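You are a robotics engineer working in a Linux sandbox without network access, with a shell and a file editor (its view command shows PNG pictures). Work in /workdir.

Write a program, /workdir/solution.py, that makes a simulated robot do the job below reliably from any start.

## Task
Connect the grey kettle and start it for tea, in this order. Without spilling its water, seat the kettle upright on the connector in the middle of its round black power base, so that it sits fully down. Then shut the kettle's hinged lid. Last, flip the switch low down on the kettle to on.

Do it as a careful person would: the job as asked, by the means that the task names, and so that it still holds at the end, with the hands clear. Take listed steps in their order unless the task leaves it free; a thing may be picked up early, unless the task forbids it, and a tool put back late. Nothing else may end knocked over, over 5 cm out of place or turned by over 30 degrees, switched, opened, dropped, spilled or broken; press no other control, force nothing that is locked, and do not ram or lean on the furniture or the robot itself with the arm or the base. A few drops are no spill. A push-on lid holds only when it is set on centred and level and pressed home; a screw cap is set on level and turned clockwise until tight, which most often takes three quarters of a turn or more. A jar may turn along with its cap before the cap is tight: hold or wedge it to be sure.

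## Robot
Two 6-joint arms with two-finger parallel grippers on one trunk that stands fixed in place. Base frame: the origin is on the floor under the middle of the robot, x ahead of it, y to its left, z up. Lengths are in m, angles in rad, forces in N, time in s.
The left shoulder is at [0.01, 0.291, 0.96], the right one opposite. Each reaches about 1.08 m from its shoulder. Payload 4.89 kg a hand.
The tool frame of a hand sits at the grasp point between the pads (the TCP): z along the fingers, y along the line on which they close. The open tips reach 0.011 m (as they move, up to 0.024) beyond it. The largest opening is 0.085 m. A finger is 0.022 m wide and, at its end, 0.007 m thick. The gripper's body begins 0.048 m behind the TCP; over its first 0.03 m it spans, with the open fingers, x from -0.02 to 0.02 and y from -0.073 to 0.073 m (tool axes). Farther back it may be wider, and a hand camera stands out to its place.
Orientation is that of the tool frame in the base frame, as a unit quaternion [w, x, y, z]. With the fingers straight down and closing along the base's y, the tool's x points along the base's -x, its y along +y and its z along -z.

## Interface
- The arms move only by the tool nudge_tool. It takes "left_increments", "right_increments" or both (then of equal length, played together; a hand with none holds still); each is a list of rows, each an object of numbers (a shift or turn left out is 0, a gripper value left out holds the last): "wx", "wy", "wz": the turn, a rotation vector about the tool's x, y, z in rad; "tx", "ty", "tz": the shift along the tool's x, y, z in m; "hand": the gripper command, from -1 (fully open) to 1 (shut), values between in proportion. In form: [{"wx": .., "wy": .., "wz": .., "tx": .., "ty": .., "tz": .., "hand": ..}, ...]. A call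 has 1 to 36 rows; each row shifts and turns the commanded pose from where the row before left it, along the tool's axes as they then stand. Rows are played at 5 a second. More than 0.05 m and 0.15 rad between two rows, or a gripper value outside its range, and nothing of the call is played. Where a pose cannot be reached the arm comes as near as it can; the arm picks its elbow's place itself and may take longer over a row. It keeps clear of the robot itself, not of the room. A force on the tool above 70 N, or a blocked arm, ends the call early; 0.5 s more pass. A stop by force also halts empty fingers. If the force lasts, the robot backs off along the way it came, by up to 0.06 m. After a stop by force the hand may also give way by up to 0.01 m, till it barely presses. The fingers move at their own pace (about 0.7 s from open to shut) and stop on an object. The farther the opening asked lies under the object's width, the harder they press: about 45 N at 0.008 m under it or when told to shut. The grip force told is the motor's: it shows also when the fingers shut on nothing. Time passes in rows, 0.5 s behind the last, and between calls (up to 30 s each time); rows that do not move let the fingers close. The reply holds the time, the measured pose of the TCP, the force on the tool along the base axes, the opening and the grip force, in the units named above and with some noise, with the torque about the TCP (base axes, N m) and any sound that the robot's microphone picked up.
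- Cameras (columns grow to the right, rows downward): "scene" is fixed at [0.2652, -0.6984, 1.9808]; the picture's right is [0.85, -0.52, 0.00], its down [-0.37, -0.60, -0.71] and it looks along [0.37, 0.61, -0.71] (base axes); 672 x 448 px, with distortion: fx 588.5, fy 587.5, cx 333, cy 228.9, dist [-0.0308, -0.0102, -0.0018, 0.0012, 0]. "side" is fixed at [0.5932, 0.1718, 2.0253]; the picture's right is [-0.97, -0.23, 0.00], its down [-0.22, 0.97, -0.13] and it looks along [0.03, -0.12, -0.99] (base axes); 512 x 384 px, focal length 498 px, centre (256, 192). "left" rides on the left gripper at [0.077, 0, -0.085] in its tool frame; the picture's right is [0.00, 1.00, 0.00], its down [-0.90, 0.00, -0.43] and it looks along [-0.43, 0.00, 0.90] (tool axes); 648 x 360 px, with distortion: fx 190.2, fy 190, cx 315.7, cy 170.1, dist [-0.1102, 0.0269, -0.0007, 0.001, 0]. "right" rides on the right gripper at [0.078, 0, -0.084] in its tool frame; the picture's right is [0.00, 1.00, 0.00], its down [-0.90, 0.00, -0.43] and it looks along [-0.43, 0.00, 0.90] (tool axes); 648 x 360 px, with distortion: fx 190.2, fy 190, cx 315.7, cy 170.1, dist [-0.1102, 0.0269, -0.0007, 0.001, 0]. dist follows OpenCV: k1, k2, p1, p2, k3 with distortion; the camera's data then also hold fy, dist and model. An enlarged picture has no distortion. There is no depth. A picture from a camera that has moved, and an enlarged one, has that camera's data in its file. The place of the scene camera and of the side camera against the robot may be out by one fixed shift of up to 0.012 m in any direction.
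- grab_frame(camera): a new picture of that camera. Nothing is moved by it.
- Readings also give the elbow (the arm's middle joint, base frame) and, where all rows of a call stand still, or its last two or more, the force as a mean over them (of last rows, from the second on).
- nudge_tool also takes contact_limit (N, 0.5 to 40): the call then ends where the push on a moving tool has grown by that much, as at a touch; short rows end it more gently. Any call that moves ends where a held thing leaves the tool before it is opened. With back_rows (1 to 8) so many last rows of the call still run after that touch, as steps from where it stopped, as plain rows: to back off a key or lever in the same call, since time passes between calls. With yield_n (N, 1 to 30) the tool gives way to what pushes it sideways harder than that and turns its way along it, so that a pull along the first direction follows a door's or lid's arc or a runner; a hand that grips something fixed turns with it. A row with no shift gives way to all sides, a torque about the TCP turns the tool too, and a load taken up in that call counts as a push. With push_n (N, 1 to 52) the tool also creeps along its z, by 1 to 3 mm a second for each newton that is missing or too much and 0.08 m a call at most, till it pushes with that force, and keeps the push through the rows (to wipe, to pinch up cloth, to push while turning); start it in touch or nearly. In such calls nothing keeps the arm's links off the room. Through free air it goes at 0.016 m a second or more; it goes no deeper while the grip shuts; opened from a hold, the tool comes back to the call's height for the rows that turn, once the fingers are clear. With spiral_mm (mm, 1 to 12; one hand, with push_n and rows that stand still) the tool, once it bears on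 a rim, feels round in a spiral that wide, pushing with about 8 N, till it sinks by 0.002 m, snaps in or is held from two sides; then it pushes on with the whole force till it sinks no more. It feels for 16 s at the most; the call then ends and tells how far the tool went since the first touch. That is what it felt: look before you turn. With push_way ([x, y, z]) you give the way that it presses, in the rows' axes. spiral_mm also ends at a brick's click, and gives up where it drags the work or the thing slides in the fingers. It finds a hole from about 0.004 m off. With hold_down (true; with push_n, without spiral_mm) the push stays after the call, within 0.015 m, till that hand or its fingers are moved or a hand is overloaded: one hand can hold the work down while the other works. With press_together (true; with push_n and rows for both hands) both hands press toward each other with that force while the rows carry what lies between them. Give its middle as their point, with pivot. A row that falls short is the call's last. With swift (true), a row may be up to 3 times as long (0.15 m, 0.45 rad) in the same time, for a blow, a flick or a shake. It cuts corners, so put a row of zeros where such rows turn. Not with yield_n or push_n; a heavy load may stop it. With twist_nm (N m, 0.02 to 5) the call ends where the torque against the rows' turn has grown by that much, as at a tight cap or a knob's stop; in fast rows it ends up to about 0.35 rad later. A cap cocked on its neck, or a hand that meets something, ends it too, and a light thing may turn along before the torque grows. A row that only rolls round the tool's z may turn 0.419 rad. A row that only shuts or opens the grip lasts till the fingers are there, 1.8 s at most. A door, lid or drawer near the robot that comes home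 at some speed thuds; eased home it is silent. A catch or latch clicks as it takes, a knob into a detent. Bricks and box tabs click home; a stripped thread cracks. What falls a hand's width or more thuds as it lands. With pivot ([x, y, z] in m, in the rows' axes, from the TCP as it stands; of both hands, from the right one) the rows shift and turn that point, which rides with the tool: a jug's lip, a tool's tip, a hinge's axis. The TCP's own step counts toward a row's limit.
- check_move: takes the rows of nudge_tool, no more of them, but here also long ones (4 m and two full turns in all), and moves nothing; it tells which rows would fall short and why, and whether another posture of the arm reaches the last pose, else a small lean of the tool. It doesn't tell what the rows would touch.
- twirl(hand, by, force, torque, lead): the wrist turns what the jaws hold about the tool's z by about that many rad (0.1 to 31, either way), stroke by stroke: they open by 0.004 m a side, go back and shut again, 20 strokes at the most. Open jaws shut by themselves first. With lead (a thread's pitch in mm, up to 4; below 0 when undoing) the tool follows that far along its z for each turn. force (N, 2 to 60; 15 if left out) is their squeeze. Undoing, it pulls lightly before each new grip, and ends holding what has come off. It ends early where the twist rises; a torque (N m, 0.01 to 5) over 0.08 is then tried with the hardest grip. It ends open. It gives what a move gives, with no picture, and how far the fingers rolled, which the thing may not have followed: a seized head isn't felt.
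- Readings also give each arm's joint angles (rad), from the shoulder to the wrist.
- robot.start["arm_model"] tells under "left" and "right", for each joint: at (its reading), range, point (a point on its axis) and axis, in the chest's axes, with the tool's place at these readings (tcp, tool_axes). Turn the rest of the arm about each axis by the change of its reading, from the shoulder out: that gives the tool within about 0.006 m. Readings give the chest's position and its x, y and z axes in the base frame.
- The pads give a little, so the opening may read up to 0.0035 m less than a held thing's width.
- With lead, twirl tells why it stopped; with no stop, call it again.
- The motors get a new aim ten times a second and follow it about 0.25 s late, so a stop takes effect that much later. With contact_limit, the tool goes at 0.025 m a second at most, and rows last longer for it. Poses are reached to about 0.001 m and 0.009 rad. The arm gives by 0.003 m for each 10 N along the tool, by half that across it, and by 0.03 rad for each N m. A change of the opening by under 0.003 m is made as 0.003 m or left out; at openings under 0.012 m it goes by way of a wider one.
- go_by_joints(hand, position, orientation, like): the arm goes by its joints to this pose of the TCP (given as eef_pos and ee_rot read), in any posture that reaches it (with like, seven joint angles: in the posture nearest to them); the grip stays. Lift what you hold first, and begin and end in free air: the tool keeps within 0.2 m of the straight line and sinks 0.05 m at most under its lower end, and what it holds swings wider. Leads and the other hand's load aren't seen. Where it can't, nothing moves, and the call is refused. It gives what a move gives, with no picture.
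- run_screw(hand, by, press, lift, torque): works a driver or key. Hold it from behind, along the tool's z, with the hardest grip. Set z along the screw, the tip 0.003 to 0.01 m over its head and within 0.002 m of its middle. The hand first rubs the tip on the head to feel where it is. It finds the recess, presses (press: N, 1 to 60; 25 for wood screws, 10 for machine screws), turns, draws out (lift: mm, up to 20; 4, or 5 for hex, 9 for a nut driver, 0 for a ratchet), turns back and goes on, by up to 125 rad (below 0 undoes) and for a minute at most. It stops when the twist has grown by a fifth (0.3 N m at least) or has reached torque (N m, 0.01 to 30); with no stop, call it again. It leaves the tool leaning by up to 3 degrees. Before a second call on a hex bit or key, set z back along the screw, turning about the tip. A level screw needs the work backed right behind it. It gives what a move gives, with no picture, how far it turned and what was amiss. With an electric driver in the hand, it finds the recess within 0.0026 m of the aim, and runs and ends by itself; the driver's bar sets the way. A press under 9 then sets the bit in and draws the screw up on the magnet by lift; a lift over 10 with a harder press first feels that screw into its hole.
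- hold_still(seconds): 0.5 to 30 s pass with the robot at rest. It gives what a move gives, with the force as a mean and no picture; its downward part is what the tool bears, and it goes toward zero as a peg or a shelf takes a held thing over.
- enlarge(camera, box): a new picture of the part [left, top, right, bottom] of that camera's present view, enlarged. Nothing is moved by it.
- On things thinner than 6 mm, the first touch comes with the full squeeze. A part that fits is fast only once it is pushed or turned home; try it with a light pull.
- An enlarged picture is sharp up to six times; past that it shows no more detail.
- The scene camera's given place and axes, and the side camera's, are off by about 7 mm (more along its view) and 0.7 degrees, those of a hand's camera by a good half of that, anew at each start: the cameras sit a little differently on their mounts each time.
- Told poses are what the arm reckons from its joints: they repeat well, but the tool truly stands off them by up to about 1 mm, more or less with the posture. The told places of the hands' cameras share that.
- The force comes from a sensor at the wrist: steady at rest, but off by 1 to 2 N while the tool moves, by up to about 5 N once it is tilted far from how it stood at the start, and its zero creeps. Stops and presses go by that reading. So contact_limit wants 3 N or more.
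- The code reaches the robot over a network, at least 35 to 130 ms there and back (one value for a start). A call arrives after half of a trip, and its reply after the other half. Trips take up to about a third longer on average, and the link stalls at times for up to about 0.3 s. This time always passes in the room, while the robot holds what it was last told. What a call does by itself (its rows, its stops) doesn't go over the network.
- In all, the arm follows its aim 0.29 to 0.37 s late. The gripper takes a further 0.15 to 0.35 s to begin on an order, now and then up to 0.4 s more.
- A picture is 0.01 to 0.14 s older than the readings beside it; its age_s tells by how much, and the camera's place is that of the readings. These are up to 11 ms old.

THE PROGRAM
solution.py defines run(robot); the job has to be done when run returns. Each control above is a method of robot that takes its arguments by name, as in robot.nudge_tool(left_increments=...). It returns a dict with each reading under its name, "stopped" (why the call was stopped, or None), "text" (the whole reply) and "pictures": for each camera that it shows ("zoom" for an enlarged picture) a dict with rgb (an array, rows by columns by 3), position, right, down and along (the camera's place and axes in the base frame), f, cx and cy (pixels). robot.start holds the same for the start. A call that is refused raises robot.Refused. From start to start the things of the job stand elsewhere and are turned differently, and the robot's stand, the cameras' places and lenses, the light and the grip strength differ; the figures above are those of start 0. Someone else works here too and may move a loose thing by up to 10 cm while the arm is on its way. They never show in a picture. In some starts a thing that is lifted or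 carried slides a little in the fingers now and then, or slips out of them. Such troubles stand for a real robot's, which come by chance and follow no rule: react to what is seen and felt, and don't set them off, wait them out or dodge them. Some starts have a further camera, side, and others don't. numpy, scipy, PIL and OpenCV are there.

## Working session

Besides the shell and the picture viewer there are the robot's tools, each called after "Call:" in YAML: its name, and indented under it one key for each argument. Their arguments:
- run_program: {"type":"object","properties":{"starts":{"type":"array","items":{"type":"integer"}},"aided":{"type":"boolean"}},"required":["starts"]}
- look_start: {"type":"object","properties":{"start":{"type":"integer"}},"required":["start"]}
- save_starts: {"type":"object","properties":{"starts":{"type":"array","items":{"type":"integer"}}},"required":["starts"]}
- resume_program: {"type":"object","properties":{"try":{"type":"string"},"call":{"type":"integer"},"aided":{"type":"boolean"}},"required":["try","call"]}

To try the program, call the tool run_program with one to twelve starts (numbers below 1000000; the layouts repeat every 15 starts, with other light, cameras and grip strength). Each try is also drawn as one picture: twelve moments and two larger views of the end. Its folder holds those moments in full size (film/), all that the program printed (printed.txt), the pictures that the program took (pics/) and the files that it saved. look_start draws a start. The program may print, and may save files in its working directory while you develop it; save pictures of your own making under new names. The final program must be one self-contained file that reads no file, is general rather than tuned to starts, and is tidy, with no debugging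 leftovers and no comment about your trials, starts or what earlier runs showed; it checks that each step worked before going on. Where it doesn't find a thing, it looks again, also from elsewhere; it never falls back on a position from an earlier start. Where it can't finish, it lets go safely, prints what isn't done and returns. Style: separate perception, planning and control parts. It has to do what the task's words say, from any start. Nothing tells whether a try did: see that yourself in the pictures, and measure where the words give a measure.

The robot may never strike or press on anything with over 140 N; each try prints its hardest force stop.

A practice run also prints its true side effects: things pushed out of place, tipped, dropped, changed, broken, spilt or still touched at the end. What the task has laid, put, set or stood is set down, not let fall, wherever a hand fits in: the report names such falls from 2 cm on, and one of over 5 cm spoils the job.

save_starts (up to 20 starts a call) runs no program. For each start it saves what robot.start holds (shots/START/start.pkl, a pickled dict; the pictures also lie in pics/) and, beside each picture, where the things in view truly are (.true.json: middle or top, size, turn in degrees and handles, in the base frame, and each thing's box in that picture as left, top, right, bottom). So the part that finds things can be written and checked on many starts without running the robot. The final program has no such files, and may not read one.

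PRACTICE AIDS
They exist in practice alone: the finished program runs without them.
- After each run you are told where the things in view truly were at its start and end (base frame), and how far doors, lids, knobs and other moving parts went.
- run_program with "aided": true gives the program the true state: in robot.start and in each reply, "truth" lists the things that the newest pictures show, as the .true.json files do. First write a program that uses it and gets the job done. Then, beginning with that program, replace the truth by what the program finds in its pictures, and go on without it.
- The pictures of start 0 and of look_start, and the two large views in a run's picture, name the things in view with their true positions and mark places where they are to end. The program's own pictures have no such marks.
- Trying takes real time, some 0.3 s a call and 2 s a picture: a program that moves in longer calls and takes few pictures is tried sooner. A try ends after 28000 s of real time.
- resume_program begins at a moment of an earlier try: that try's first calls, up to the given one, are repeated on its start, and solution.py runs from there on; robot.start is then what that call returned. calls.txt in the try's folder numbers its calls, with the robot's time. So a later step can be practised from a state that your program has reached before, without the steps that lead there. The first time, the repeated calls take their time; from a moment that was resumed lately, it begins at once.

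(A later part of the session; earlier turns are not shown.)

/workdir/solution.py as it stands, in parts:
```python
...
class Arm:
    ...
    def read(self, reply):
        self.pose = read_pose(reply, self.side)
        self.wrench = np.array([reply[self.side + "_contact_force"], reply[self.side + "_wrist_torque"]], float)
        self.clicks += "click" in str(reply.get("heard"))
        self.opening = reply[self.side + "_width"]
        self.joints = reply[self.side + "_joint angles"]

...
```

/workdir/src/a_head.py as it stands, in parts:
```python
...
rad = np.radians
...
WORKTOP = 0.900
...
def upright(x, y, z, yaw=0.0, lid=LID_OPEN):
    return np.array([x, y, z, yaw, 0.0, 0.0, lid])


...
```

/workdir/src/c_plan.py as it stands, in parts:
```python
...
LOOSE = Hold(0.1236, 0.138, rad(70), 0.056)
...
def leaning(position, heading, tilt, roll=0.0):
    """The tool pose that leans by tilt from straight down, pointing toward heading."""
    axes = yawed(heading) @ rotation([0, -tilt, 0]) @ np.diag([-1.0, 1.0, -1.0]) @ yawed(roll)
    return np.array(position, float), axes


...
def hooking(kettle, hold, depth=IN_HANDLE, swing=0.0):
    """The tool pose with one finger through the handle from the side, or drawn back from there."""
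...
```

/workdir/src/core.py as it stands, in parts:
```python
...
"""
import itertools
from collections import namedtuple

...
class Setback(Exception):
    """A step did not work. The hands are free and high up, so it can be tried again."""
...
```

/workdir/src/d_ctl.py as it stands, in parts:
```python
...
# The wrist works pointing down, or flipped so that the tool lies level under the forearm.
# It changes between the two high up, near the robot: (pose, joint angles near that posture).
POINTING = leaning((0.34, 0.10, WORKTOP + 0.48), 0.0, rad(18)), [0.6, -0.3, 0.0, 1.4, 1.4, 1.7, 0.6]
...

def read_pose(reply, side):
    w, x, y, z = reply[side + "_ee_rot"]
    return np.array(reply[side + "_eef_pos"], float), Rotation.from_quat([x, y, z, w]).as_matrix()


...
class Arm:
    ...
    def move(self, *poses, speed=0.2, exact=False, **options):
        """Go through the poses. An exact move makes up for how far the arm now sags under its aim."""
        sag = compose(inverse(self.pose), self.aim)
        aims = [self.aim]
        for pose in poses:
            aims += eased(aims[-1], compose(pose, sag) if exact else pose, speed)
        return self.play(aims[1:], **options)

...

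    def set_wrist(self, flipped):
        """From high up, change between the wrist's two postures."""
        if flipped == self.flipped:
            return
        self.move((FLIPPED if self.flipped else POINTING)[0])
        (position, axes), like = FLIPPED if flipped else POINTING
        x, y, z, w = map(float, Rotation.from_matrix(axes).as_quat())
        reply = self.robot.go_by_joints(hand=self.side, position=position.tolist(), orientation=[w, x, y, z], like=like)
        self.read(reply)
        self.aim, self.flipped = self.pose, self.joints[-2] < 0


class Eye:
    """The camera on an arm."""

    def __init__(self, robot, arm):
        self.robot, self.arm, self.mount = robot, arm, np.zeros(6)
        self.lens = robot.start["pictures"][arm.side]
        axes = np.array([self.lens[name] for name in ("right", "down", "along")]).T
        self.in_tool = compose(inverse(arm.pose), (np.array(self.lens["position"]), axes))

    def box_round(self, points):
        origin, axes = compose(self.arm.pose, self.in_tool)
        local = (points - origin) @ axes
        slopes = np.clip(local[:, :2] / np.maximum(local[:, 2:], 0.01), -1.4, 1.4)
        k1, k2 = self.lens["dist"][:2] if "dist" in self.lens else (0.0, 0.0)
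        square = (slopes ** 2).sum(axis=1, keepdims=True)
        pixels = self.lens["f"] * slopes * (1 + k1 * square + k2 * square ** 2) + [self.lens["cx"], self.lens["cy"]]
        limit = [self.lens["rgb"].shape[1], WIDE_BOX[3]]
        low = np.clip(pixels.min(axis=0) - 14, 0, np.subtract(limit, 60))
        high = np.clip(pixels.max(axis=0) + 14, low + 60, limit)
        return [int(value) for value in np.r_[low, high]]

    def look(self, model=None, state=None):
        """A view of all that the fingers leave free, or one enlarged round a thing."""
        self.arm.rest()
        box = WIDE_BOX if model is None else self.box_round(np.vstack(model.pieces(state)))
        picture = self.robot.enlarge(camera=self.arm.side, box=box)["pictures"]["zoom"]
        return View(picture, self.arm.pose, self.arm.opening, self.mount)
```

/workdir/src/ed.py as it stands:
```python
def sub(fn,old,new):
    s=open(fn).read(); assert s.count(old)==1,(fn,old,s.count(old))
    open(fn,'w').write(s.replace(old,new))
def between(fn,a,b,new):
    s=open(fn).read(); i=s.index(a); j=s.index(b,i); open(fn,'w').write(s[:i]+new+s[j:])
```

```bash
cd /workdir; cat src/e_job.py
```

```text
# ------------------------------------------------------------------------------------------------
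# The job
# ------------------------------------------------------------------------------------------------

# Places for the left hand to look from: TCP (x, y, height over the worktop), heading, tilt, roll.
FRONT_STATIONS = [((0.34, 0.10, 0.48), 0, 18, 0), ((0.45, 0.22, 0.48), -60, 20, 0), ((0.40, 0.03, 0.44), 45, 30, 0)]
LANE_STATIONS = [((0.66, 0.20, 0.44), 0, 20, 0), ((0.60, 0.20, 0.44), 0, 28, 80)]
OTHER_STATIONS = [((0.52, 0.05, 0.46), 20, 35, 0), ((0.42, 0.05, 0.48), -40, 15, 0), ((0.55, 0.26, 0.46), -10, 25, 0)]
# The right hand watches the carried kettle from the first on the front strip and from the second in the lane.
WATCH_STATIONS = [((0.56, -0.14, 0.47), 90, 20, 0), ((0.58, 0.04, 0.48), 30, 35, 0)]

HANGS_FREE, RESTS = 9.0, 3.5  # what the hand bears of the kettle, in N
SLIGHT_SWIVEL, UNSAFE_SWIVEL = rad(6), rad(25)  # of the kettle between the fingers
LID_FORCES, SWITCH_FORCES = (20, 30, 40, 40), (18, 24, 32)  # for the first try and the later ones


class Setback(Exception):
    """A step did not work. The hands are free and high up, so it can be tried again."""


class Stuck(Exception):
    """The hand cannot move on without dragging the kettle along."""


def go_to_station(arm, station):
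    position, heading, tilt, roll = station
    pose = leaning(np.add(position, WORKTOP * UP), rad(heading), rad(tilt), rad(roll))
    if np.linalg.norm(pose[0] - arm.aim[0]) + np.linalg.norm(pose[1] - arm.aim[1]) > 0.001:
        arm.swing(pose, rad(heading - roll))


class Job:
    def __init__(self, robot):
        self.left, self.right = Arm(robot, "left"), Arm(robot, "right")
        self.eye, self.watcher = Eye(robot, self.left), Eye(robot, self.right)
        self.room = self.reach = self.lane = self.base = self.kettle = None
        self.held = None  # while the kettle hangs on the left hand: its pose in the tool's frame

    # Looking

    def views_from(self, stations, eye):
        self.left.set_wrist(flipped=False)
        views = []
        for place in stations:
            go_to_station(eye.arm, place)
            views.append(eye.look())
        return views

    def park(self, arm):
        y = -0.5 if arm is self.right else min(0.32, self.room.wall - 0.25)
        arm.swing(leaning((0.3, y, WORKTOP + 0.46), 0.0, 0.0), 0.0)

    def survey(self):
        """Calibrate the cameras, measure the worktop's edges and take a first look for the kettle."""
        self.park(self.right)
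        views = self.views_from(LANE_STATIONS + FRONT_STATIONS[::-1], self.eye)
        self.eye.mount, agreeing = calibrate(views, [])
        if agreeing < 80:
            views = self.views_from(OTHER_STATIONS, self.eye) + views
            self.eye.mount, agreeing = calibrate(views, [])
        self.room = next(filter(None, map(measure_room, views[::-1])), None)
        if agreeing < 30 or self.room is None:
            self.room = None
            raise Setback("the worktop was not made out")
        self.reach = Reach(self.left.shoulder, self.room)
        self.park(self.left)
        self.watcher.mount, _ = calibrate(self.views_from(WATCH_STATIONS[::-1], self.watcher), views)
        self.park(self.right)
        kettle, quality = search_kettle(views[-3:])
        self.kettle = kettle if quality > GOOD_FIT else None

    def find_kettle(self):
        for stations in (FRONT_STATIONS, LANE_STATIONS, OTHER_STATIONS):
            views = self.views_from(stations, self.eye)
            kettle, quality = search_kettle(views)
            if quality < GOOD_FIT or kettle[X] > self.room.front + 0.25:
                kettle, quality = fit(KETTLE, kettle, FLOATING, views, (0.02, 0.014, 0.010, 0.006, 0.004, 0.0025))
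            if quality > GOOD_FIT:
                return kettle
        raise Setback("the kettle was not found")

    def find_base(self):
        for stations in (LANE_STATIONS, OTHER_STATIONS):
            base, _ = search_base(self.views_from(stations, self.eye))
            position, axes = self.reach.facing(base[:3], rad(27), 0.5)
            self.left.move((np.r_[position[:2], max(position[Z], WORKTOP + 0.39)], axes))
            base, quality = fit(BASE, base, (X, Y), [self.eye.look(BASE, base)])
            if quality > GOOD_FIT:
                self.base, self.lane = base, measure_lane(self.eye.look(), base)
                return
        raise Setback("the power base was not found")

    def check_base(self):
        """With the kettle in the lane, let the right hand's camera see whether the base has been moved."""
        go_to_station(self.right, WATCH_STATIONS[1])
        base, quality = fit(BASE, self.base, (X, Y), [self.watcher.look(BASE, self.base)])
        if quality < GOOD_FIT:
            base, _ = search_base([self.watcher.look()])
            base, quality = fit(BASE, base, (X, Y), [self.watcher.look(BASE, base)])
        if quality > GOOD_FIT and 0.007 < apart(base, self.base) < 0.13:
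            self.base = base

    def check_kettle(self, expected):
        """Measure the kettle again from where the hand is. Returns whether it is about there."""
        kettle, quality = track_kettle([self.eye.look(KETTLE, expected)], expected)
        self.kettle = kettle if quality > GOOD_FIT else None
        return self.kettle is not None

    def still_there(self, kettle):
        """Whether the kettle is seen to stand as it did."""
        seen, quality = track_kettle([self.eye.look(KETTLE, kettle)], kettle)
        return quality > GOOD_FIT and apart(seen, kettle) < 0.006 and abs(wrap(seen[YAW] - kettle[YAW])) < rad(4.5)

    def inspect(self):
        """Measure the kettle in the lane, with its tilt and its lid, from high and from low."""
        self.left.set_wrist(flipped=False)
        expected, views = self.kettle, []
        for tilt, distance in ((35, 0.50), (58, 0.46)):
            self.left.move(self.reach.facing(on_kettle(expected, 0.13 * UP), rad(tilt), distance))
            views.append(self.eye.look(KETTLE, expected))
        kettle, quality = track_kettle(views, expected, FLOATING + (LID,))
        self.kettle = kettle if quality > GOOD_FIT else None
        if self.kettle is None:
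            raise Setback("the kettle is not where it was put")
        return views

    def find_again_if_lost(self):
        if self.kettle is None:
            self.kettle = self.find_kettle()
            self.inspect()

    # Turning the kettle where it stands

    def turn_kettle(self):
        goal = parking_place(self.kettle, self.room)
        for arm in (self.left, self.right):
            reach = Reach(arm.shoulder, self.room)
            if plan_turn(self.kettle, goal, reach):
                break
        else:
            raise Setback("the kettle's handle is out of reach")
        self.left.set_wrist(flipped=False)
        if arm is self.right:
            self.park(self.left)
        try:
            self.pinch_and_turn(arm, reach, goal)
        finally:
            if arm is self.right:
                self.kettle = None
                self.park(arm)

    def pinch_and_turn(self, arm, reach, goal):
        def confirm():
            seen = self.kettle
            if arm is self.left and not (self.check_kettle(seen) and apart(self.kettle, seen) < 0.015):
                raise Setback("the kettle has moved")

        turn = plan_turn(self.kettle, goal, reach)
        hover = pinching(self.kettle, turn.descent, HIGH_HOVER, HOVER_OUT)
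        arm.swing(hover, turn.descent)
        arm.grip(CLEAR_OF_HANDLE)
        confirm()
        descent = [hover] + orbit(self.kettle, turn)
        try:
            if not arm.move(*descent[1:], speed=0.12):
                raise Setback("the hand was stopped on its way to the handle")
            confirm()
            self.pinch(arm, turn)
        except Setback:
            self.kettle = None
            arm.move(*descent[::-1], speed=0.12, opening=CLEAR_OF_HANDLE)
            raise
        offset = arm.pose[0] - pinching(self.kettle, turn.start)[0]
        stroke = turn_stroke(self.kettle, goal, turn)
        turned = arm.play([shifted(pose, offset * max(0, 1 - i / 8)) for i, pose in enumerate(stroke)], touch=25)
        arm.grip(CLEAR_OF_HANDLE)
        outward = -HOVER_OUT * arm.pose[1][:, 2] * [1, 1, 0] / np.sin(rad(18))
        arm.move(shifted(arm.pose, LOW_HOVER * UP + outward), shifted(arm.pose, HIGH_HOVER * UP + outward), speed=0.12)
        self.kettle = None
        if turned and arm is self.left:
            self.check_kettle(goal)

    def pinch(self, arm, turn):
        position = pinching(self.kettle, self.kettle[YAW] + np.pi)[0]
        pose = position, pinching(self.kettle, turn.start)[1]
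        if not (arm.move(shifted(pose, 0.045 * UP)) and arm.move(pose, touch=6)):
            raise Setback("the fingers met something over the handle")
        arm.grip(0.0)
        if not 0.015 < arm.opening < 0.034:
            arm.grip(CLEAR_OF_HANDLE)
            raise Setback("the fingers missed the handle")

    # Carrying the kettle

    def hook(self, from_base):
        """Put a finger through the handle and lift the kettle a little."""
        arm, kettle = self.left, self.kettle
        arm.set_wrist(flipped=True)
        arm.grip(LOOSE.opening)
        approach = way_out(kettle)[::-1] if from_base else way_in(kettle)
        arrived = arm.move(*approach, speed=0.15)
        if arrived and not from_base:
            arrived = self.still_there(kettle) and arm.move(hooking(kettle, LOOSE, BEFORE_HANDLE), exact=True, touch=8)
        if not (arrived and arm.move(hooking(kettle, LOOSE), exact=True, touch=5)):
            self.kettle = None
            arm.withdraw(*approach[::-1])
            raise Setback("the finger did not get through the handle")
        go_to_station(self.right, WATCH_STATIONS[from_base])
        arm.tare()
        self.lift(kettle, HIGH_CARRY if from_base else LOW_CARRY)

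    def lift(self, kettle, height):
        """From the loose hold, brace the handle and raise the kettle's foot to that height."""
        arm = self.left
        arm.move(hooking(kettle, SNUG), speed=0.03, opening=SNUG.opening)
        self.held = compose(inverse(arm.pose), pose_of(kettle))
        arm.move(shifted(arm.aim, (max(height - kettle[Z], 0.01) + 0.006) * UP), speed=0.03)
        self.check_hold(height)

    def square_up(self):
        """Loosen the hold on the resting kettle and turn the hand square to its handle. Returns its state."""
        arm, resting = self.left, self.hanging()
        kettle = at_height(resting, resting[Z] - FOOT_RADIUS * tilt_of(resting))
        for _ in range(4):
            arm.move(hooking(kettle, LOOSE), speed=0.02, exact=True, opening=LOOSE.opening)
            self.held = compose(inverse(arm.pose), pose_of(kettle))
            self.watch()
            kettle = self.hanging()
            if np.linalg.norm(hooking(kettle, LOOSE)[0] - arm.pose[0]) < 0.004 and abs(self.swivel()) < rad(3):
                break
        return kettle

    def hanging(self):
        return state_of(compose(self.left.pose, self.held), self.kettle[LID])

    def weight(self):
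        """What the hand bears of the hanging kettle. The torque tells it more steadily than the force does."""
        lever = np.cross(UP, on_kettle(self.hanging(), BALANCE_POINT) - self.left.pose[0])
        return self.left.load()[1] @ lever / (lever @ lever)

    def swivel(self):
        return wrap(self.hanging()[YAW] - hooked_yaw(self.left.pose))

    def watch(self):
        """Measure with both hands' cameras how the kettle sits on the finger."""
        go_to_station(self.right, WATCH_STATIONS[int(self.hanging()[X] > self.room.front + 0.22)])
        views = [eye.look(KETTLE, self.hanging()) for eye in (self.eye, self.watcher)]
        seen, quality = track_hanging(views, self.hanging())
        if quality > GOOD_FIT + 0.07 and np.linalg.norm(on_kettle(seen, BEND) - self.left.pose[0]) < 0.055:
            self.held = compose(inverse(self.left.pose), pose_of(seen))

    def check_hold(self, height):
        """Make sure that the kettle hangs upright at that height, and put it right if it has slid."""
        for _ in range(4):
            self.watch()
            if abs(self.swivel()) > UNSAFE_SWIVEL:  # any correction in the air would make it swivel on
                return
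            x, y, z = self.hanging()[:3]
            free = self.weight() > HANGS_FREE
            z = height if free else max(height, z + 0.008)
            pose = carrying(upright(x, y, z, hooked_yaw(self.left.pose)), self.held)
            if free and np.linalg.norm(pose[0] - self.left.pose[0]) < 0.005:
                return
            self.left.move(pose, speed=0.03, exact=True)
        if self.weight() < RESTS:
            self.let_go()
            raise Setback("the kettle is not on the hand")

    def carry_to(self, state, speed=0.05):
        """Returns whether the kettle got there."""
        for _ in range(3):
            headed = upright(*state[:3], state[YAW] - np.clip(self.swivel(), -rad(15), rad(15)))
            arrived = self.left.move(carrying(headed, self.held), speed=speed, exact=True, touch=20)
            self.check_hold(state[Z])
            if arrived:
                return True
        return False

    def sink(self, floor):
        """Go down in small steps till the kettle rests, or should have met the floor. Returns its state."""
        arm = self.left
        while -arm.load()[0, Z] > RESTS and self.hanging()[Z] > floor - 0.012:
            if not arm.move(shifted(arm.aim, -0.0025 * UP)) and self.weight() > HANGS_FREE:
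                break
        self.watch()
        return self.hanging()

    def lower_into_dish(self, goal, beside):
        """Lower the kettle, straight or by way of a state beside the goal.

        Returns whether it came to rest on the dish's floor. If not, it hangs over the base again."""
        height = HIGH_CARRY if beside is None else SKIMMING
        if beside is not None and self.carry_to(at_height(beside, HIGH_CARRY), speed=0.02):
            self.carry_to(at_height(beside, SKIMMING), speed=0.02)
        for _ in range(3):
            if apart(self.hanging(), goal) > 0.003 and abs(self.swivel()) < UNSAFE_SWIVEL:
                self.carry_to(at_height(goal, height), speed=0.02)
        resting = self.sink(SEAT)
        if is_seated(resting, goal, askew=rad(1.9 if self.weight() > 2 * RESTS else 0.4)):
            return True
        if abs(self.swivel()) < SLIGHT_SWIVEL:
            self.left.move(shifted(self.left.aim, 0.02 * UP), speed=0.02)
            self.check_hold(HIGH_CARRY)
            return False
        resting = self.square_up()
        if is_seated(resting, goal, askew=rad(0.4)):
            return True
        self.lift(resting, HIGH_CARRY)
        return False

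    def let_go(self):
        """Take the finger out of the resting kettle's handle, giving way where it rubs, and go up."""
        arm, yaw = self.left, hooked_yaw(self.left.pose)
        kettle = upright(*(on_kettle(self.hanging(), BEND) - yawed(yaw) @ BEND), yaw)
        self.held = self.kettle = None
        self.park(self.right)
        for _ in range(10):
            if not arm.move(hooking(kettle, LOOSE), speed=0.02, exact=True, opening=LOOSE.opening):
                continue
            push = arm.load()[0]
            clear, beside, above = way_out(kettle)
            if np.linalg.norm(push) > 3.5:
                kettle[:3] += 0.003 * push / np.linalg.norm(push)
            elif arm.move(clear, beside, touch=5):
                arm.unloaded = None
                arm.withdraw(above)
                return
            else:
                kettle[Z] -= 0.003
        raise Stuck("the finger does not come out of the handle")

    def set_down(self):
        for _ in range(3):
            if -self.left.load()[0, Z] > RESTS:
                self.sink(WORKTOP)
        self.let_go()

    def renew_hold(self, state):
        """Stand the swivelled kettle on the worktop under that state and take it up afresh."""
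        if abs(self.swivel()) < UNSAFE_SWIVEL:
            self.carry_to(state, speed=0.03)
        self.sink(WORKTOP)
        self.lift(self.square_up(), state[Z])

    def carry_along(self, route, passed):
        """Carry the kettle through the route's states, adding them to those passed. Returns whether it got through."""
        for state in route:
            if not self.carry_to(state):
                return False
            passed.append(state)
            if abs(self.swivel()) > SLIGHT_SWIVEL and apart(state, self.base) > BASE_RADIUS + FOOT_RADIUS + 0.015:
                self.renew_hold(state)
        return True

    def put_back(self, route):
        """Carry the kettle back along its route and stand it on the worktop."""
        self.carry_along(route[::-1], [])
        self.set_down()

    def route_to_base(self):
        return carry_route(self.kettle, in_lane(self.base[X], self.base[Y], self.lane)[0], self.room)

    def bring_over_base(self, passed):
        """Carry the kettle along its route, with another look at the base before the last stretch."""
        route = self.route_to_base()
        halt = max(self.base[X] - 0.21, route[0][X])
        if not self.carry_along([state for state in route if state[X] <= halt], passed):
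            return False
        self.check_base()
        *route, goal = self.route_to_base()
        return self.carry_along([state for state in route if state[X] > passed[-1][X] + 0.05] + [goal], passed)

    def carry_to_base(self):
        self.find_base()
        self.hook(from_base=False)
        passed = []
        if not self.bring_over_base(passed):
            self.put_back(passed)
            raise Setback("the kettle met something on its way")
        ways = [None] + [beside_dish(self.base, self.lane, margin) for margin in (0.018, 0.008)] + [None]
        if not any(self.lower_into_dish(passed[-1], way) for way in ways):
            self.put_back(passed)
            raise Setback("the kettle did not go down into the base")
        seated = self.hanging()
        self.let_go()
        self.kettle = seated

    def carry_off_base(self):
        start = self.kettle
        self.hook(from_base=True)
        self.put_back(carry_route(parking_place(start, self.room), start, self.room))

    # The three steps; each returns whether its result was seen, and is repeated if it was not

    def seat_kettle(self):
        """Do the next thing that is needed: turn the kettle, carry it to the base, or take it off to try anew."""
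        if self.room is None:
            self.survey()
        if self.kettle is None:
            self.kettle = self.find_kettle()
        if self.base is None or apart(self.kettle, self.base) > 0.17:
            if not self.reach.can_hook(self.kettle):
                self.turn_kettle()
                return False
            self.carry_to_base()
        self.inspect()
        if is_seated(self.kettle, self.base):
            return True
        self.carry_off_base()
        return False

    def shut_lid(self, force):
        """Nudge the open lid over so that it falls, then press its knob till the catch takes."""
        arm, clicks = self.left, self.left.clicks
        arm.grip(0.0)
        self.find_again_if_lost()
        tilt = self.reach.least_tilt(lambda tilt: touching(knob_top(self.kettle) + 0.03 * UP, 0.0, tilt), rad(52))
        if self.kettle[LID] > rad(20):
            knob, outward = knob_top(self.kettle), unit(self.kettle[YAW])
            before = touching(knob + 0.03 * outward, 0.0, tilt)
            arm.move(before)
            arm.move(shifted(before, -0.075 * outward), touch=12)
            arm.rest(1.5)
            arm.move(shifted(before, 0.03 * UP))
            self.inspect()
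        if self.kettle[LID] < rad(20):
            knob = touching(knob_top(self.kettle), 0.0, tilt)
            arm.move(shifted(knob, 0.05 * UP), shifted(knob, 0.008 * UP))
            arm.move(shifted(knob, -0.018 * UP), speed=0.007, touch=force)
            arm.move(shifted(knob, 0.05 * UP), speed=0.1)
            self.inspect()
        clicked = arm.clicks > clicks
        return lid_is_shut(self.kettle, clicked) and (clicked or force == max(LID_FORCES))

    def switch_on(self, force):
        """Press the paddle down and look for its lamp."""
        arm = self.left
        self.find_again_if_lost()
        above, paddle = self.reach.switching(self.kettle)
        if arm.move(above, shifted(paddle, 0.05 * UP), shifted(paddle, 0.012 * UP), speed=0.15):
            arm.move(shifted(paddle, -(0.008 + 0.0002 * force) * UP), speed=0.01, touch=force)
        arm.withdraw(shifted(paddle, 0.05 * UP), above)
        return any(lamp_is_lit(view, self.kettle) for view in self.inspect())

    def clear_hands(self):
        """Let go of the kettle, if it is still held, and take the left hand up and away."""
        arm = self.left
        if self.held is not None:
            self.set_down()
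        if not arm.flipped:
            arm.grip(CLEAR_OF_HANDLE)
            arm.withdraw(shifted(arm.pose, max(TRAVEL_HEIGHT - arm.pose[0][Z], 0.0) * UP))
            arm.swing(POINTING[0], 0.0)


def attempt(tries):
    """Run the tries in turn till one reports success."""
    for one_try in tries:
        try:
            if one_try():
                return True
        except Setback as setback:
            print("Setback:", setback)
    return False


def run(robot):
    job = Job(robot)
    steps = [("seat the kettle on its base", [job.seat_kettle] * 12),
             ("shut the lid", [lambda force=force: job.shut_lid(force) for force in LID_FORCES]),
             ("switch the kettle on", [lambda force=force: job.switch_on(force) for force in SWITCH_FORCES])]
    try:
        try:
            while steps and attempt(steps[0][1]):
                steps.pop(0)
        except Exception as trouble:  # whatever it was, the kettle is still to be set down safely
            print("Giving up:", repr(trouble))
        job.clear_hands()
    except (Stuck, robot.Refused) as trouble:
        print("The hand is not clear:", trouble)
    print("Not done: " + "; ".join(name for name, _ in steps) if steps else "The kettle is seated, shut and on.")
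```

```bash
cd /workdir; cat src/b_see.py; cat src/mk.sh; cat th.sh lg.sh; cat src/x5.py; cat src/ed.py
```

```text
# ------------------------------------------------------------------------------------------------
# Perception
# ------------------------------------------------------------------------------------------------

BLACK, GREY, UNKNOWN, HIDDEN = range(4)
GOOD_FIT = 0.55

Room = namedtuple("Room", "front wall")  # x of the worktop's front edge, y of the wall on the left
Lane = namedtuple("Lane", "left right")  # y of the appliances on either side of the base


class View:
    """An enlarged picture from a hand's camera, with the tool's pose and opening at that time."""

    def __init__(self, picture, tool, opening, mount):
        self.rgb = np.asarray(picture["rgb"], np.float32)
        self.grey = self.rgb.mean(axis=2)
        self.soft = cv2.GaussianBlur(np.log(self.grey + 8), (0, 0), 1.5)
        self.sharp = cv2.GaussianBlur(np.sqrt(self.grey + 4), (0, 0), 0.8)
        self.told_origin = np.array(picture["position"], float)
        self.told_axes = np.array([picture[name] for name in ("right", "down", "along")], float)
        self.f, self.centre = picture["f"], np.array([picture["cx"], picture["cy"]])
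        self.tool = tool
        self.correct(mount)
        self.fingers = self.finger_mask(opening)

    def correct(self, mount):
        """Allow for the camera's mounting error: a shift and a turn in the tool's axes."""
        self.origin = self.told_origin + self.tool[1] @ mount[:3]
        self.axes = self.told_axes @ rotation(self.tool[1] @ mount[3:]).T

    def depth(self, points):
        return np.maximum((points - self.origin) @ self.axes[2], 0.01)

    def project(self, points):
        return self.centre + self.f * ((points - self.origin) @ self.axes[:2].T) / self.depth(points)[..., None]

    def on_worktop(self, pixels):
        rays = (pixels - self.centre) / self.f @ self.axes[:2] + self.axes[2]
        return self.origin + rays * ((WORKTOP - self.origin[2]) / rays[:, 2:])

    def finger_mask(self, opening):
        mask = np.zeros(self.grey.shape, np.uint8)
        boxes = [((-0.03, 0.021), (-0.2, 0.2), (-0.07, -0.02))]
        for side in (-1, 1):
            across = side * (opening / 2 + np.array([-0.002, 0.012]))
            boxes.append(((-0.013, 0.013), across, (-0.03, 0.026 - 0.12 * opening)))
        for box in boxes:
            corners = self.tool[0] + np.array(list(itertools.product(*box))) @ self.tool[1].T
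            cv2.fillConvexPoly(mask, cv2.convexHull(self.project(corners).astype(np.int32)), 1)
        return mask > 0

    def from_above(self, xs, ys, height):
        """The brightness on a level grid (rows go with y), NaN where the view doesn't show it."""
        points = np.stack(np.broadcast_arrays(xs[None, :], ys[:, None], height), axis=-1)
        return sample(np.where(self.fingers, np.nan, self.grey), self.project(points), outside=np.nan)

    def dark_limit(self):
        return 0.35 * np.percentile(self.grey, 92)


def sample(image, pixels, outside=None, order=1):
    border = {"mode": "nearest"} if outside is None else {"cval": outside}
    return map_coordinates(image, [pixels[..., 1] - 0.5, pixels[..., 0] - 0.5], order=order, **border)


def peak_offset(before, at, after):
    return np.clip(0.5 * (before - after) / np.minimum(before - 2 * at + after, -1e-6), -1, 1)


def grain_matches(views, known, reach):
    """Places on the worktop that a view shares with another or a known one: (view, pixels, other, pixels)."""
    cell, half = 0.002, 20
    xs, ys = np.arange(0.3, 1.2, cell), np.arange(-0.45, 0.65, cell)
    search = int(reach / cell)
    grains, usable, every = [], [], views + known
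    for view in every:
        top = view.from_above(xs, ys, WORKTOP)
        dark = top < view.dark_limit()
        level = np.log(np.where(dark, top, view.dark_limit()) + 10).astype(np.float32)
        grains.append(cv2.GaussianBlur(level, (0, 0), 1.2) - cv2.GaussianBlur(level, (0, 0), 6))
        usable.append(cv2.erode(dark.astype(np.uint8), np.ones((2 * half + 1,) * 2)))
    matches, edge = [], half + search
    for a, b in ((a, b) for a in range(len(views)) for b in range(a + 1, len(every))):
        pairs = []
        for i, j in itertools.product(range(edge, len(ys) - edge, 15), range(edge, len(xs) - edge, 15)):
            if not (usable[a][i, j] and usable[b][i, j]):
                continue
            score = cv2.matchTemplate(grains[b][i - edge:i + edge + 1, j - edge:j + edge + 1],
                                      grains[a][i - half:i + half + 1, j - half:j + half + 1], cv2.TM_CCOEFF_NORMED)
            v, u = np.unravel_index(score.argmax(), score.shape)
            if score[v, u] > 0.55 and 0 < min(u, v) and max(u, v) < 2 * search:
                slip = [u - search + peak_offset(*score[v, u - 1:u + 2]),
                        v - search + peak_offset(*score[v - 1:v + 2, u]), 0]
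                here = np.array([xs[j], ys[i], WORKTOP])
                pairs.append((here, here + cell * np.array(slip)))
        if pairs:
            pairs = np.array(pairs)
            matches.append((every[a], every[a].project(pairs[:, 0]), every[b], every[b].project(pairs[:, 1])))
    return matches


def calibrate(views, known):
    """The mounting error that makes one camera's views agree on the worktop, with each other and
    with the known views of a calibrated camera. Also returns how many places agree."""
    mount, spread = np.zeros(6), np.repeat([0.004, 0.007], 3)

    def misses(trial):
        for view in views:
            view.correct(trial)
        gaps = [(a.on_worktop(in_a) - b.on_worktop(in_b))[:, :2].ravel() / 0.001 for a, in_a, b, in_b in matches]
        return np.concatenate(gaps + [trial / spread])

    matches = []
    misses(mount)
    for reach in (0.024, 0.008):
        matches = grain_matches(views, known, reach)
        mount = least_squares(misses, mount, loss="soft_l1", f_scale=0.7, x_scale=0.005).x
        gaps = misses(mount)[:-6].reshape(-1, 2)
    return mount, int(np.sum(np.linalg.norm(gaps, axis=1) < 1.5))


def measure_room(view):
    """Where the dark worktop ends at the front and on the left, or None."""
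    xs, ys = np.arange(0.26, 0.8, 0.004), np.arange(-0.2, 0.9, 0.004)
    dark = view.from_above(xs, ys, WORKTOP) < view.dark_limit()
    inside = xs[dark[ys < 0.45].mean(axis=0) > 0.5]
    if not len(inside):
        return None
    beside = ys[dark[:, (xs > inside[0] + 0.02) & (xs < inside[0] + 0.2)].mean(axis=1) > 0.6]
    return Room(inside[0], beside[-1]) if len(beside) else None


def measure_lane(view, base):
    """How near the bright appliances come to the base on either side. Narrow glare is left out."""
    xs = base[X] + np.arange(-0.14, 0.04, 0.004)
    gaps = np.arange(0.06, 0.34, 0.002)
    edges = []
    for side, height in ((1, 0.02), (-1, 0.10)):  # the toaster is bright from its foot, the grill at its lid
        bright = view.from_above(xs, base[Y] + side * gaps, WORKTOP + height) > view.dark_limit()
        solid = cv2.morphologyEx(bright.astype(np.uint8), cv2.MORPH_OPEN, np.ones((3, 15), np.uint8),
                                 borderType=cv2.BORDER_CONSTANT, borderValue=0)
        blocked = gaps[solid.any(axis=1) & (gaps >= BASE_RADIUS)]
        edges.append(base[Y] + side * (blocked[0] if len(blocked) else gaps[-1]))
    return Lane(*edges)


def lamp_is_lit(view, kettle):
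    """Whether the switch's paddle shows a bright spot in a blue glow."""
    patch = sample_patch(view, paddle_top(kettle) - 0.008 * UP, 0.02)
    glow = cv2.GaussianBlur(patch[..., 2] - patch[..., 0], (0, 0), 2)
    return bool(patch[..., 2].max() > 120 and glow.max() > 25)


def sample_patch(view, point, half):
    size = 2 * int(half * view.f / view.depth(point)) + 1
    return cv2.getRectSubPix(view.rgb, (size, size), tuple(map(float, view.project(point))))


def ring(radius, height, count=48):
    angles = np.linspace(0, 2 * np.pi, count, endpoint=False)
    return np.c_[radius * np.cos(angles), radius * np.sin(angles), np.full(count, height)]


def tube(line, radius):
    """Convex lengths of a round tube along a line of (x, z) points."""
    line = np.insert(np.array(line), 1, 0.0, axis=1)
    along = np.gradient(line, axis=0)
    across = np.cross(along / np.linalg.norm(along, axis=1)[:, None], [0, 1, 0])
    sections = [point + ring(radius, 0, 16)[:, :2] @ [normal, [0, 1, 0]] for point, normal in zip(line, across)]
    return [np.vstack(pair) for pair in zip(sections, sections[1:])]


class KettleModel:
    """The kettle as convex pieces. A bare one has only those that look the same from all sides."""

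    ground, first_edged = UNKNOWN, 1  # the black foot makes no edge on the black worktop

    def __init__(self, bare=False):
        def wall(degrees, z, inset=0.0):
            return (np.interp(z, (0.028, 0.195), (0.0789, 0.0607)) - inset) * unit(rad(degrees)) + z * UP

        def lip(reach, inset):
            return [(-reach, -0.004, 0.195), (-reach, 0.004, 0.195), wall(155, 0.195, inset), wall(205, 0.195, inset)]

        foot = np.vstack([ring(FOOT_RADIUS, 0.001), ring(FOOT_RADIUS, 0.016)])
        cone = np.vstack([ring(0.079, 0.016), ring(0.0789, 0.028), ring(0.0607, 0.195)])
        mouth = ring(0.0551, 0.195)
        if bare:
            self.body, self.fittings, self.lid = [(BLACK, foot), (GREY, cone), (BLACK, mouth)], [], []
        else:
            spout = np.array(lip(0.0812, 0.0) + [wall(180, 0.15)])
            channel = np.array(lip(0.078, 0.003))
            self.body = [(BLACK, foot), (GREY, cone), (GREY, spout), (BLACK, mouth), (BLACK, channel)]
            handle = tube([(0.0615, 0.178), (0.0916, 0.180), (0.1066, 0.177), (0.1176, 0.168), (0.1231, 0.154),
                           (0.1281, 0.080), (0.1256, 0.065), (0.1166, 0.053), (0.1046, 0.047), (0.077, 0.041)], 0.0112)
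            gauge = np.array([wall(degrees, z) for degrees in (-112, -92) for z in (0.044, 0.144)])
            paddle = np.array(list(itertools.product((0.098, 0.125), (-0.012, 0.012), (0.020, 0.026))))
            self.fittings = handle + [gauge, paddle @ yawed(SWITCH_BEARING).T]
            dome = np.vstack([ring(0.0586, 0.0), ring(0.035, 0.0074), ring(0.01, 0.0104, 8), ring(0.053, -0.0066)])
            dome[:, 0] = np.maximum(dome[:, 0] - 0.060, -0.100)
            self.lid = [dome, KNOB + np.vstack([ring(0.013, -0.006, 16), ring(0.0104, 0.0, 16)])]
        self.tones = [tone for tone, _ in self.body] + [BLACK] * (len(self.fittings) + len(self.lid))

    def pieces(self, state):
        foot, axes = pose_of(state)
        swing = rotation([0, state[LID], 0])
        own = [piece for _, piece in self.body] + self.fittings + [HINGE + piece @ swing.T for piece in self.lid]
        return [foot + piece @ axes.T for piece in own]

    def back_to_front(self, pieces, view):
        distance = [apart(piece.mean(axis=0), view.origin) for piece in pieces]
        fittings = range(len(self.body), len(self.body) + len(self.fittings))
        behind = [i for i in fittings if distance[i] > distance[1]]
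        return behind + [i for i in range(len(pieces)) if i not in behind]


class BaseModel:
    """The base's rim, which is a little lighter than what lies round it."""

    tones, ground, first_edged = [GREY], BLACK, 0

    def pieces(self, state):
        return [state[:3] + ring(BASE_RADIUS, BASE_HEIGHT, 96)]

    def back_to_front(self, pieces, view):
        return [0]


KETTLE, BARE_KETTLE, BASE = KettleModel(), KettleModel(bare=True), BaseModel()


class Outline:
    """The edges that a model shows in a view, as points that are tied to the model's vertices.

    A point's sign tells whether the inside is the lighter side (1), the darker (-1) or either (0)."""

    def __init__(self, model, state, view, spacing):
        pieces = model.pieces(state)
        starts = np.cumsum([0] + [len(piece) for piece in pieces])
        vertices = np.vstack(pieces)
        pixels = view.project(vertices)
        step = spacing * view.f / view.depth(vertices).mean()
        background, hidden = len(pieces), len(pieces) + 1
        owner = np.full(view.grey.shape, background, np.uint8)
        found = []
        for i in model.back_to_front(pieces, view):
            corners = pixels[starts[i]:starts[i + 1]].astype(np.float32)
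            a = starts[i] + cv2.convexHull(corners, returnPoints=False)[:, 0]
            b = np.roll(a, -1)
            cv2.fillConvexPoly(owner, np.round((pixels[a] - 0.5) * 16).astype(np.int32), i, shift=4)
            length = np.r_[0, np.cumsum(np.linalg.norm(pixels[b] - pixels[a], axis=1))]
            place = np.interp(np.arange(step / 2, length[-1] - 1e-6, step), length, np.arange(len(length)))
            side = place.astype(int)
            found.append(np.c_[a[side], b[side], np.full(len(side), i), place - side])
        owner[view.fingers] = hidden
        found = np.vstack(found)
        (a, b, piece), share = found[:, :3].T.astype(int), found[:, 3:]
        along = pixels[b] - pixels[a]
        normals = along[:, ::-1] * [1, -1] / np.linalg.norm(along, axis=1)[:, None]
        inner, outer = (sample(owner, pixels[a] + share * along + s * normals, hidden, 0) for s in (-1.5, 1.5))
        tones = np.array(model.tones + [model.ground, HIDDEN])
        keep = (inner == piece) & (piece >= model.first_edged) & (tones[outer] != tones[piece]) & (outer != hidden)
        self.sign = np.where(tones[outer] == UNKNOWN, 0, tones[piece] - tones[outer])[keep]
        self.a, self.b, self.share, self.normals = a[keep], b[keep], share[keep], normals[keep]
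        self.view = view
        self.points = self.placed(vertices)
        self.scale = view.f / view.depth(self.points)

    def placed(self, vertices):
        return vertices[self.a] * (1 - self.share) + vertices[self.b] * self.share

    def evidence(self, shifts, reach):
        """For each shift of the model, the summed contrast across its edges, 1 a point at most."""
        pixels = self.view.project(self.points + shifts[:, None])
        across = self.normals * np.maximum(reach * self.scale, 1.5)[:, None]
        drop = np.tanh((sample(self.view.soft, pixels - across) - sample(self.view.soft, pixels + across)) / 0.35)
        return np.where(self.sign == 0, np.abs(drop) - 0.25, self.sign * drop).sum(axis=1)

    def nearest_edges(self, reach):
        """For each point, the best edge within reach across the outline: its pixel and its weight."""
        count = int(np.ceil(2 * max(2.0, reach * np.median(self.scale))))
        steps = np.arange(-count - 2, count + 3) / 2
        pixels = self.view.project(self.points)
        profile = sample(self.view.sharp, pixels[:, None] + steps[:, None] * self.normals[:, None])
        drop = profile[:, :-2] - profile[:, 2:]
        drop = np.where(self.sign[:, None] == 0, np.abs(drop), self.sign[:, None] * drop)
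        before, at, after, steps = drop[:, :-2], drop[:, 1:-1], drop[:, 2:], steps[2:-2]
        peaks = np.where((at > before) & (at >= after), at, 0)
        best = np.arange(len(pixels)), np.argmax(peaks * np.exp(-(2 * steps / count) ** 2), axis=1)
        offset = steps[best[1]] + peak_offset(before[best], at[best], after[best]) / 2
        return pixels + offset[:, None] * self.normals, np.clip((peaks[best] - 0.08) / 0.3, 0, 1)


def fit(model, state, free, views, reaches=(0.010, 0.006, 0.004, 0.0025)):
    """Move the free parts of a state till the model's outline lies on the pictures' edges.

    Returns the state and the share of the outline that lies on an edge."""
    state, free = np.array(state, float), list(free)

    def misses(values):
        state[free] = values
        vertices = np.vstack(model.pieces(state))
        return np.concatenate([((o.view.project(o.placed(vertices)) - pixels) * o.normals).sum(axis=1) / o.scale
                               for o, (pixels, _) in zip(outlines, edges)])

    for reach in reaches:
        outlines = [o for o in (Outline(model, state, view, 0.003) for view in views) if len(o.points) > 40]
        if not outlines:
            return state, 0.0
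        edges = [o.nearest_edges(reach) for o in outlines]
        weight, start = np.concatenate([w for _, w in edges]), state[free]
        best = least_squares(lambda values: np.r_[weight * misses(values), 0.003 * (values - start)] / 0.001,
                             start, loss="cauchy", f_scale=250 * reach, x_scale=0.01, max_nfev=10).x
        left_over = misses(best)
    return state, float(np.mean((np.abs(left_over) < 0.0015) & (weight > 0.1)))


def best_shift(model, state, views, half, step):
    """The score and the state of the level shift, within a square, that suits the views best."""
    line = np.arange(-half, half + 1e-6, step)
    shifts = np.array([(x, y, 0.0) for x in line for y in line])
    outlines = [Outline(model, state, view, 0.008) for view in views]
    score = sum(o.evidence(shifts, 0.6 * step) for o in outlines) / (sum(len(o.points) for o in outlines) + 30)
    return score.max(), np.r_[state[:3] + shifts[score.argmax()], state[3:]]


def best_fit(model, guesses, free, views):
    """Fit the best few of the scored guesses and return the best result."""
    leading = sorted(guesses, key=lambda guess: -guess[0])[:3]
    return max((fit(model, state, free, views) for _, state in leading), key=lambda result: result[1])


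def scan(model, views, xs, ys):
    """Scored guesses at a round model's place on the worktop, one for each tile of the area."""
    tile = 0.08
    return [best_shift(model, upright(x, y, WORKTOP), views, tile / 2, tile / 10)
            for x in np.arange(*xs, tile) for y in np.arange(*ys, tile)]


def search_base(views):
    return best_fit(BASE, scan(BASE, views, (0.5, 1.2), (-0.1, 0.5)), (X, Y), views)


def search_kettle(views):
    """The kettle anywhere on the worktop, with any yaw, its lid open or down."""
    places = sorted(scan(BARE_KETTLE, views, (0.4, 1.15), (-0.3, 0.5)), key=lambda guess: -guess[0])[:3]
    guesses = [best_shift(KETTLE, upright(*place[:3], yaw, lid), views, 0.012, 0.006)
               for _, place in places for yaw in np.arange(-np.pi, np.pi, rad(12)) for lid in (LID_OPEN, 0.0)]
    return best_fit(KETTLE, guesses, STANDING, views)


def track_kettle(views, expected, free=STANDING):
    """The kettle within a few centimetres and degrees of where it is expected."""
    guesses, lids = [], (LID_OPEN, 0.0) if LID in free else (expected[LID],)
    for turn, lid in itertools.product(rad(np.arange(-24, 25, 8)), lids):
        state = expected.copy()
        state[YAW] += turn
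        state[LID] = lid
        guesses.append(best_shift(KETTLE, state, views, 0.03, 0.005))
    return best_fit(KETTLE, guesses, free, views)


def track_hanging(views, expected):
    """The kettle on the finger, where it is expected or as it may have slid from there."""
    near = fit(KETTLE, expected, FLOATING, views)
    if near[1] > GOOD_FIT + 0.15:
        return near
    guesses = [best_shift(KETTLE, slid(expected, swivel, nod), views, 0.008, 0.004)
               for swivel in rad(np.arange(-48, 49, 6)) for nod in rad([-9, -4.5, 0, 4.5])]
    far = fit(KETTLE, best_fit(KETTLE, guesses, FLOATING, views)[0], FLOATING, views)
    return max(near, far, key=lambda result: result[1])


def is_seated(kettle, base, askew=0.0):
    """Whether the kettle is on the dish's floor: nothing else bears it level at this height.

    The light base may have shifted under it, and a hand may hold it askew by that angle."""
    return (apart(kettle, base) < 0.05 and tilt_of(kettle) < rad(1.1) + askew
            and abs(kettle[Z] - SEAT - 0.0005) < 0.0035 + FOOT_RADIUS * askew)


def lid_is_shut(kettle, clicked):
    """An unlatched lid rests about three degrees open, which is little more than a picture's error."""
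    return kettle[LID] < rad(4.0 if clicked else 2.5)


#!/bin/sh
cd /workdir/src; cat a_head.py b_see.py c_plan.py d_ctl.py e_job.py > core.py
if [ "$1" = final ]; then cp core.py ../solution.py; else cat core.py z_dev.py > ../solution.py; fi
#!/bin/sh
# th.sh RUN : the carry, briefly
sed -n "/ hook/,/shut_lid/p" /workdir/runs/$1/log.txt | grep -vE "beside_dish|check_base| fit |bring_over|carry_along|track_kettle|inspect|shut_lid| lift$" | sed -E 's/ err\[.*//; s/track_hanging //; s/\|8[0-9.]*\]/]/; s/\|0\.[0-9]\]/]/; s/stopped in row//; s/\(left hand\): //; s/; the commanded.* F/ F/; s/([0-9]{2,})\.[0-9]/\1/g; s/  +/ /g' | cut -c1-110
#!/bin/sh
# lg.sh RUN FROM TO
sed -n "/$2/,/${3:-zzzz}/p" /workdir/runs/$1/log.txt | sed 's/track_hanging/TH/; s/|8[0-9.]*\]/]/; s/|0\.[0-9]\]/]/; s/stopped in row//; s/(left hand): //; s/; the commanded.* F/ F/' | cut -c1-160

def run(robot):
    job=Job(robot); arm=job.left; job.park(job.right)
    def go(pose,like):
        x,y,z,w=map(float,Rotation.from_matrix(pose[1]).as_quat())
        try: arm.read(robot.go_by_joints(hand='left',position=pose[0].tolist(),orientation=[w,x,y,z],like=like))
        except robot.Refused: return False
        arm.aim=arm.pose; return True
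    def F(dx,dy,dz,yaw,pitch):
        global FINGER_RISE
        FINGER_RISE=rad(pitch); return hooking(upright(0.49+dx,0.15+dy,WORKTOP+0.34+dz,rad(-135+yaw)),LOOSE)
    good=F(0,0,0,0,-6); out=[]
    arm.move(POINTING[0])
    for c in [(0,0,0,0,-6),(0,0,.04,0,-6),(0,0,-.04,0,-6),(0,0,0,0,3),(0,0,.04,0,3),(0,0,0,0,-15),(0,0,0,0,-25),(0,0,.04,0,-15),(0,0,.04,0,-25),(.04,0,0,0,-6),(-.04,0,0,0,-6),(0,.04,0,0,-6),(0,-.04,0,0,-6),(0,0,0,12,-6),(0,0,0,-12,-6),(.04,0,0,0,-15),(-.04,0,0,0,-15),(0,0,0,12,-15),(0,0,0,-12,-15)]:
        p=F(*c); a=go(p,FLIPPED[1]); fl=arm.joints[-2]<0
        if not a:
            assert go(good,FLIPPED[1]); arm.move(p)
        b=go(*POINTING)
        if not b: arm.move(good); assert go(*POINTING)
        out.append('%s:%d%d%s'%(c,a,b,'' if fl==a else '?'))
    print(' '.join(out).replace(', ',','))
def sub(fn,old,new):
    s=open(fn).read(); assert s.count(old)==1,(fn,old,s.count(old))
    open(fn,'w').write(s.replace(old,new))
def between(fn,a,b,new):
    s=open(fn).read(); i=s.index(a); j=s.index(b,i); open(fn,'w').write(s[:i]+new+s[j:])
```

```bash
cd /workdir; cp final_v1.py solution.py; cd src; cat > t_fl.py <<'E'
exec(open('a_head.py').read()+open('b_see.py').read()+open('c_plan.py').read())
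FINGER_RISE=rad(-15)
p=hooking(upright(0.49,0.15,WORKTOP+0.34,rad(-135)),LOOSE); print(p[0])
for r in (160,-160):
    print(r,np.abs(leaning(p[0],rad(-45),rad(75),rad(r))[1]-p[1]).max())
E
python t_fl.py; grep -n "POINTING\|FLIPPED" [a-e]_*.py
```

```text
[0.41079775 0.05440545 1.37489417]
160 0.6607321790987044
-160 1.1102230246251565e-16
d_ctl.py:11:POINTING = leaning((0.34, 0.10, WORKTOP + 0.48), 0.0, rad(18)), [0.6, -0.3, 0.0, 1.4, 1.4, 1.7, 0.6]
d_ctl.py:12:FLIPPED = hooking(upright(0.49, 0.15, WORKTOP + 0.38, rad(-135)), LOOSE), [0.0, -0.4, 0.0, 1.5, -0.4, -0.8, -0.6]
d_ctl.py:109:        self.move((FLIPPED if self.flipped else POINTING)[0])
d_ctl.py:110:        (position, axes), like = FLIPPED if flipped else POINTING
e_job.py:453:            arm.swing(POINTING[0], 0.0)
```

```bash
cd /workdir/src; cat > e1.py <<'E'
from ed import *
between('d_ctl.py','# It changes between the two high up','\n\ndef read_pose','''# It changes between the two high up, near the robot, where there is a choice of flipped poses.
POINTING = leaning((0.34, 0.10, WORKTOP + 0.48), 0.0, rad(18))
FLIPPED = [leaning((0.41, 0.055, WORKTOP + 0.475), rad(-45), rad(tilt), rad(-160)) for tilt in (75, 65, 84)]
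POINTING_JOINTS, FLIPPED_JOINTS = [0.6, -0.3, 0.0, 1.4, 1.4, 1.7, 0.6], [0.0, -0.4, 0.0, 1.5, -0.4, -0.8, -0.6]
''')
between('d_ctl.py','    def set_wrist','\n\nclass Eye','''    def go_by_joints(self, pose, like):
        x, y, z, w = map(float, Rotation.from_matrix(pose[1]).as_quat())
        self.read(self.robot.go_by_joints(hand=self.side, position=pose[0].tolist(), orientation=[w, x, y, z], like=like))
        self.aim, self.flipped = self.pose, self.joints[-2] < 0

    def set_wrist(self, flipped):
        """From high up, change between the wrist's two postures."""
        for pose in FLIPPED:
            if flipped != self.flipped:
                self.move(POINTING if flipped else pose)
                with contextlib.suppress(self.robot.Refused):
                    self.go_by_joints(*((pose, FLIPPED_JOINTS) if flipped else (POINTING, POINTING_JOINTS)))
        if flipped != self.flipped:
            raise Setback("the wrist did not change its posture")
''')
sub('d_ctl.py','''        self.read(self.robot.go_by_joints(hand=self.side, position=pose[0].tolist(), orientation=[w, x, y, z], like=like))
''','''        reply = self.robot.go_by_joints(hand=self.side, position=pose[0].tolist(), orientation=[w, x, y, z], like=like)
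        self.read(reply)
''')
exc='''class Setback(Exception):
    """A step did not work. The hands are free and high up, so it can be tried again."""


class Stuck(Exception):
    """The hand cannot move on without dragging the kettle along."""


'''
sub('e_job.py',exc,'')
sub('d_ctl.py','def read_pose',exc+'def read_pose')
sub('e_job.py','POINTING[0]','POINTING')
sub('a_head.py','import itertools\n','import contextlib\nimport itertools\n')
E
python e1.py; ./mk.sh; python -c "
exec(open('core.py').read()); print(FLIPPED[0])"
```

```text
(array([0.41 , 0.055, 1.375]), array([[-0.06986908, -0.72705705,  0.6830127 ],
       [-0.41382045, -0.60186899, -0.6830127 ],
       [ 0.90767337, -0.33036609, -0.25881905]]))
```

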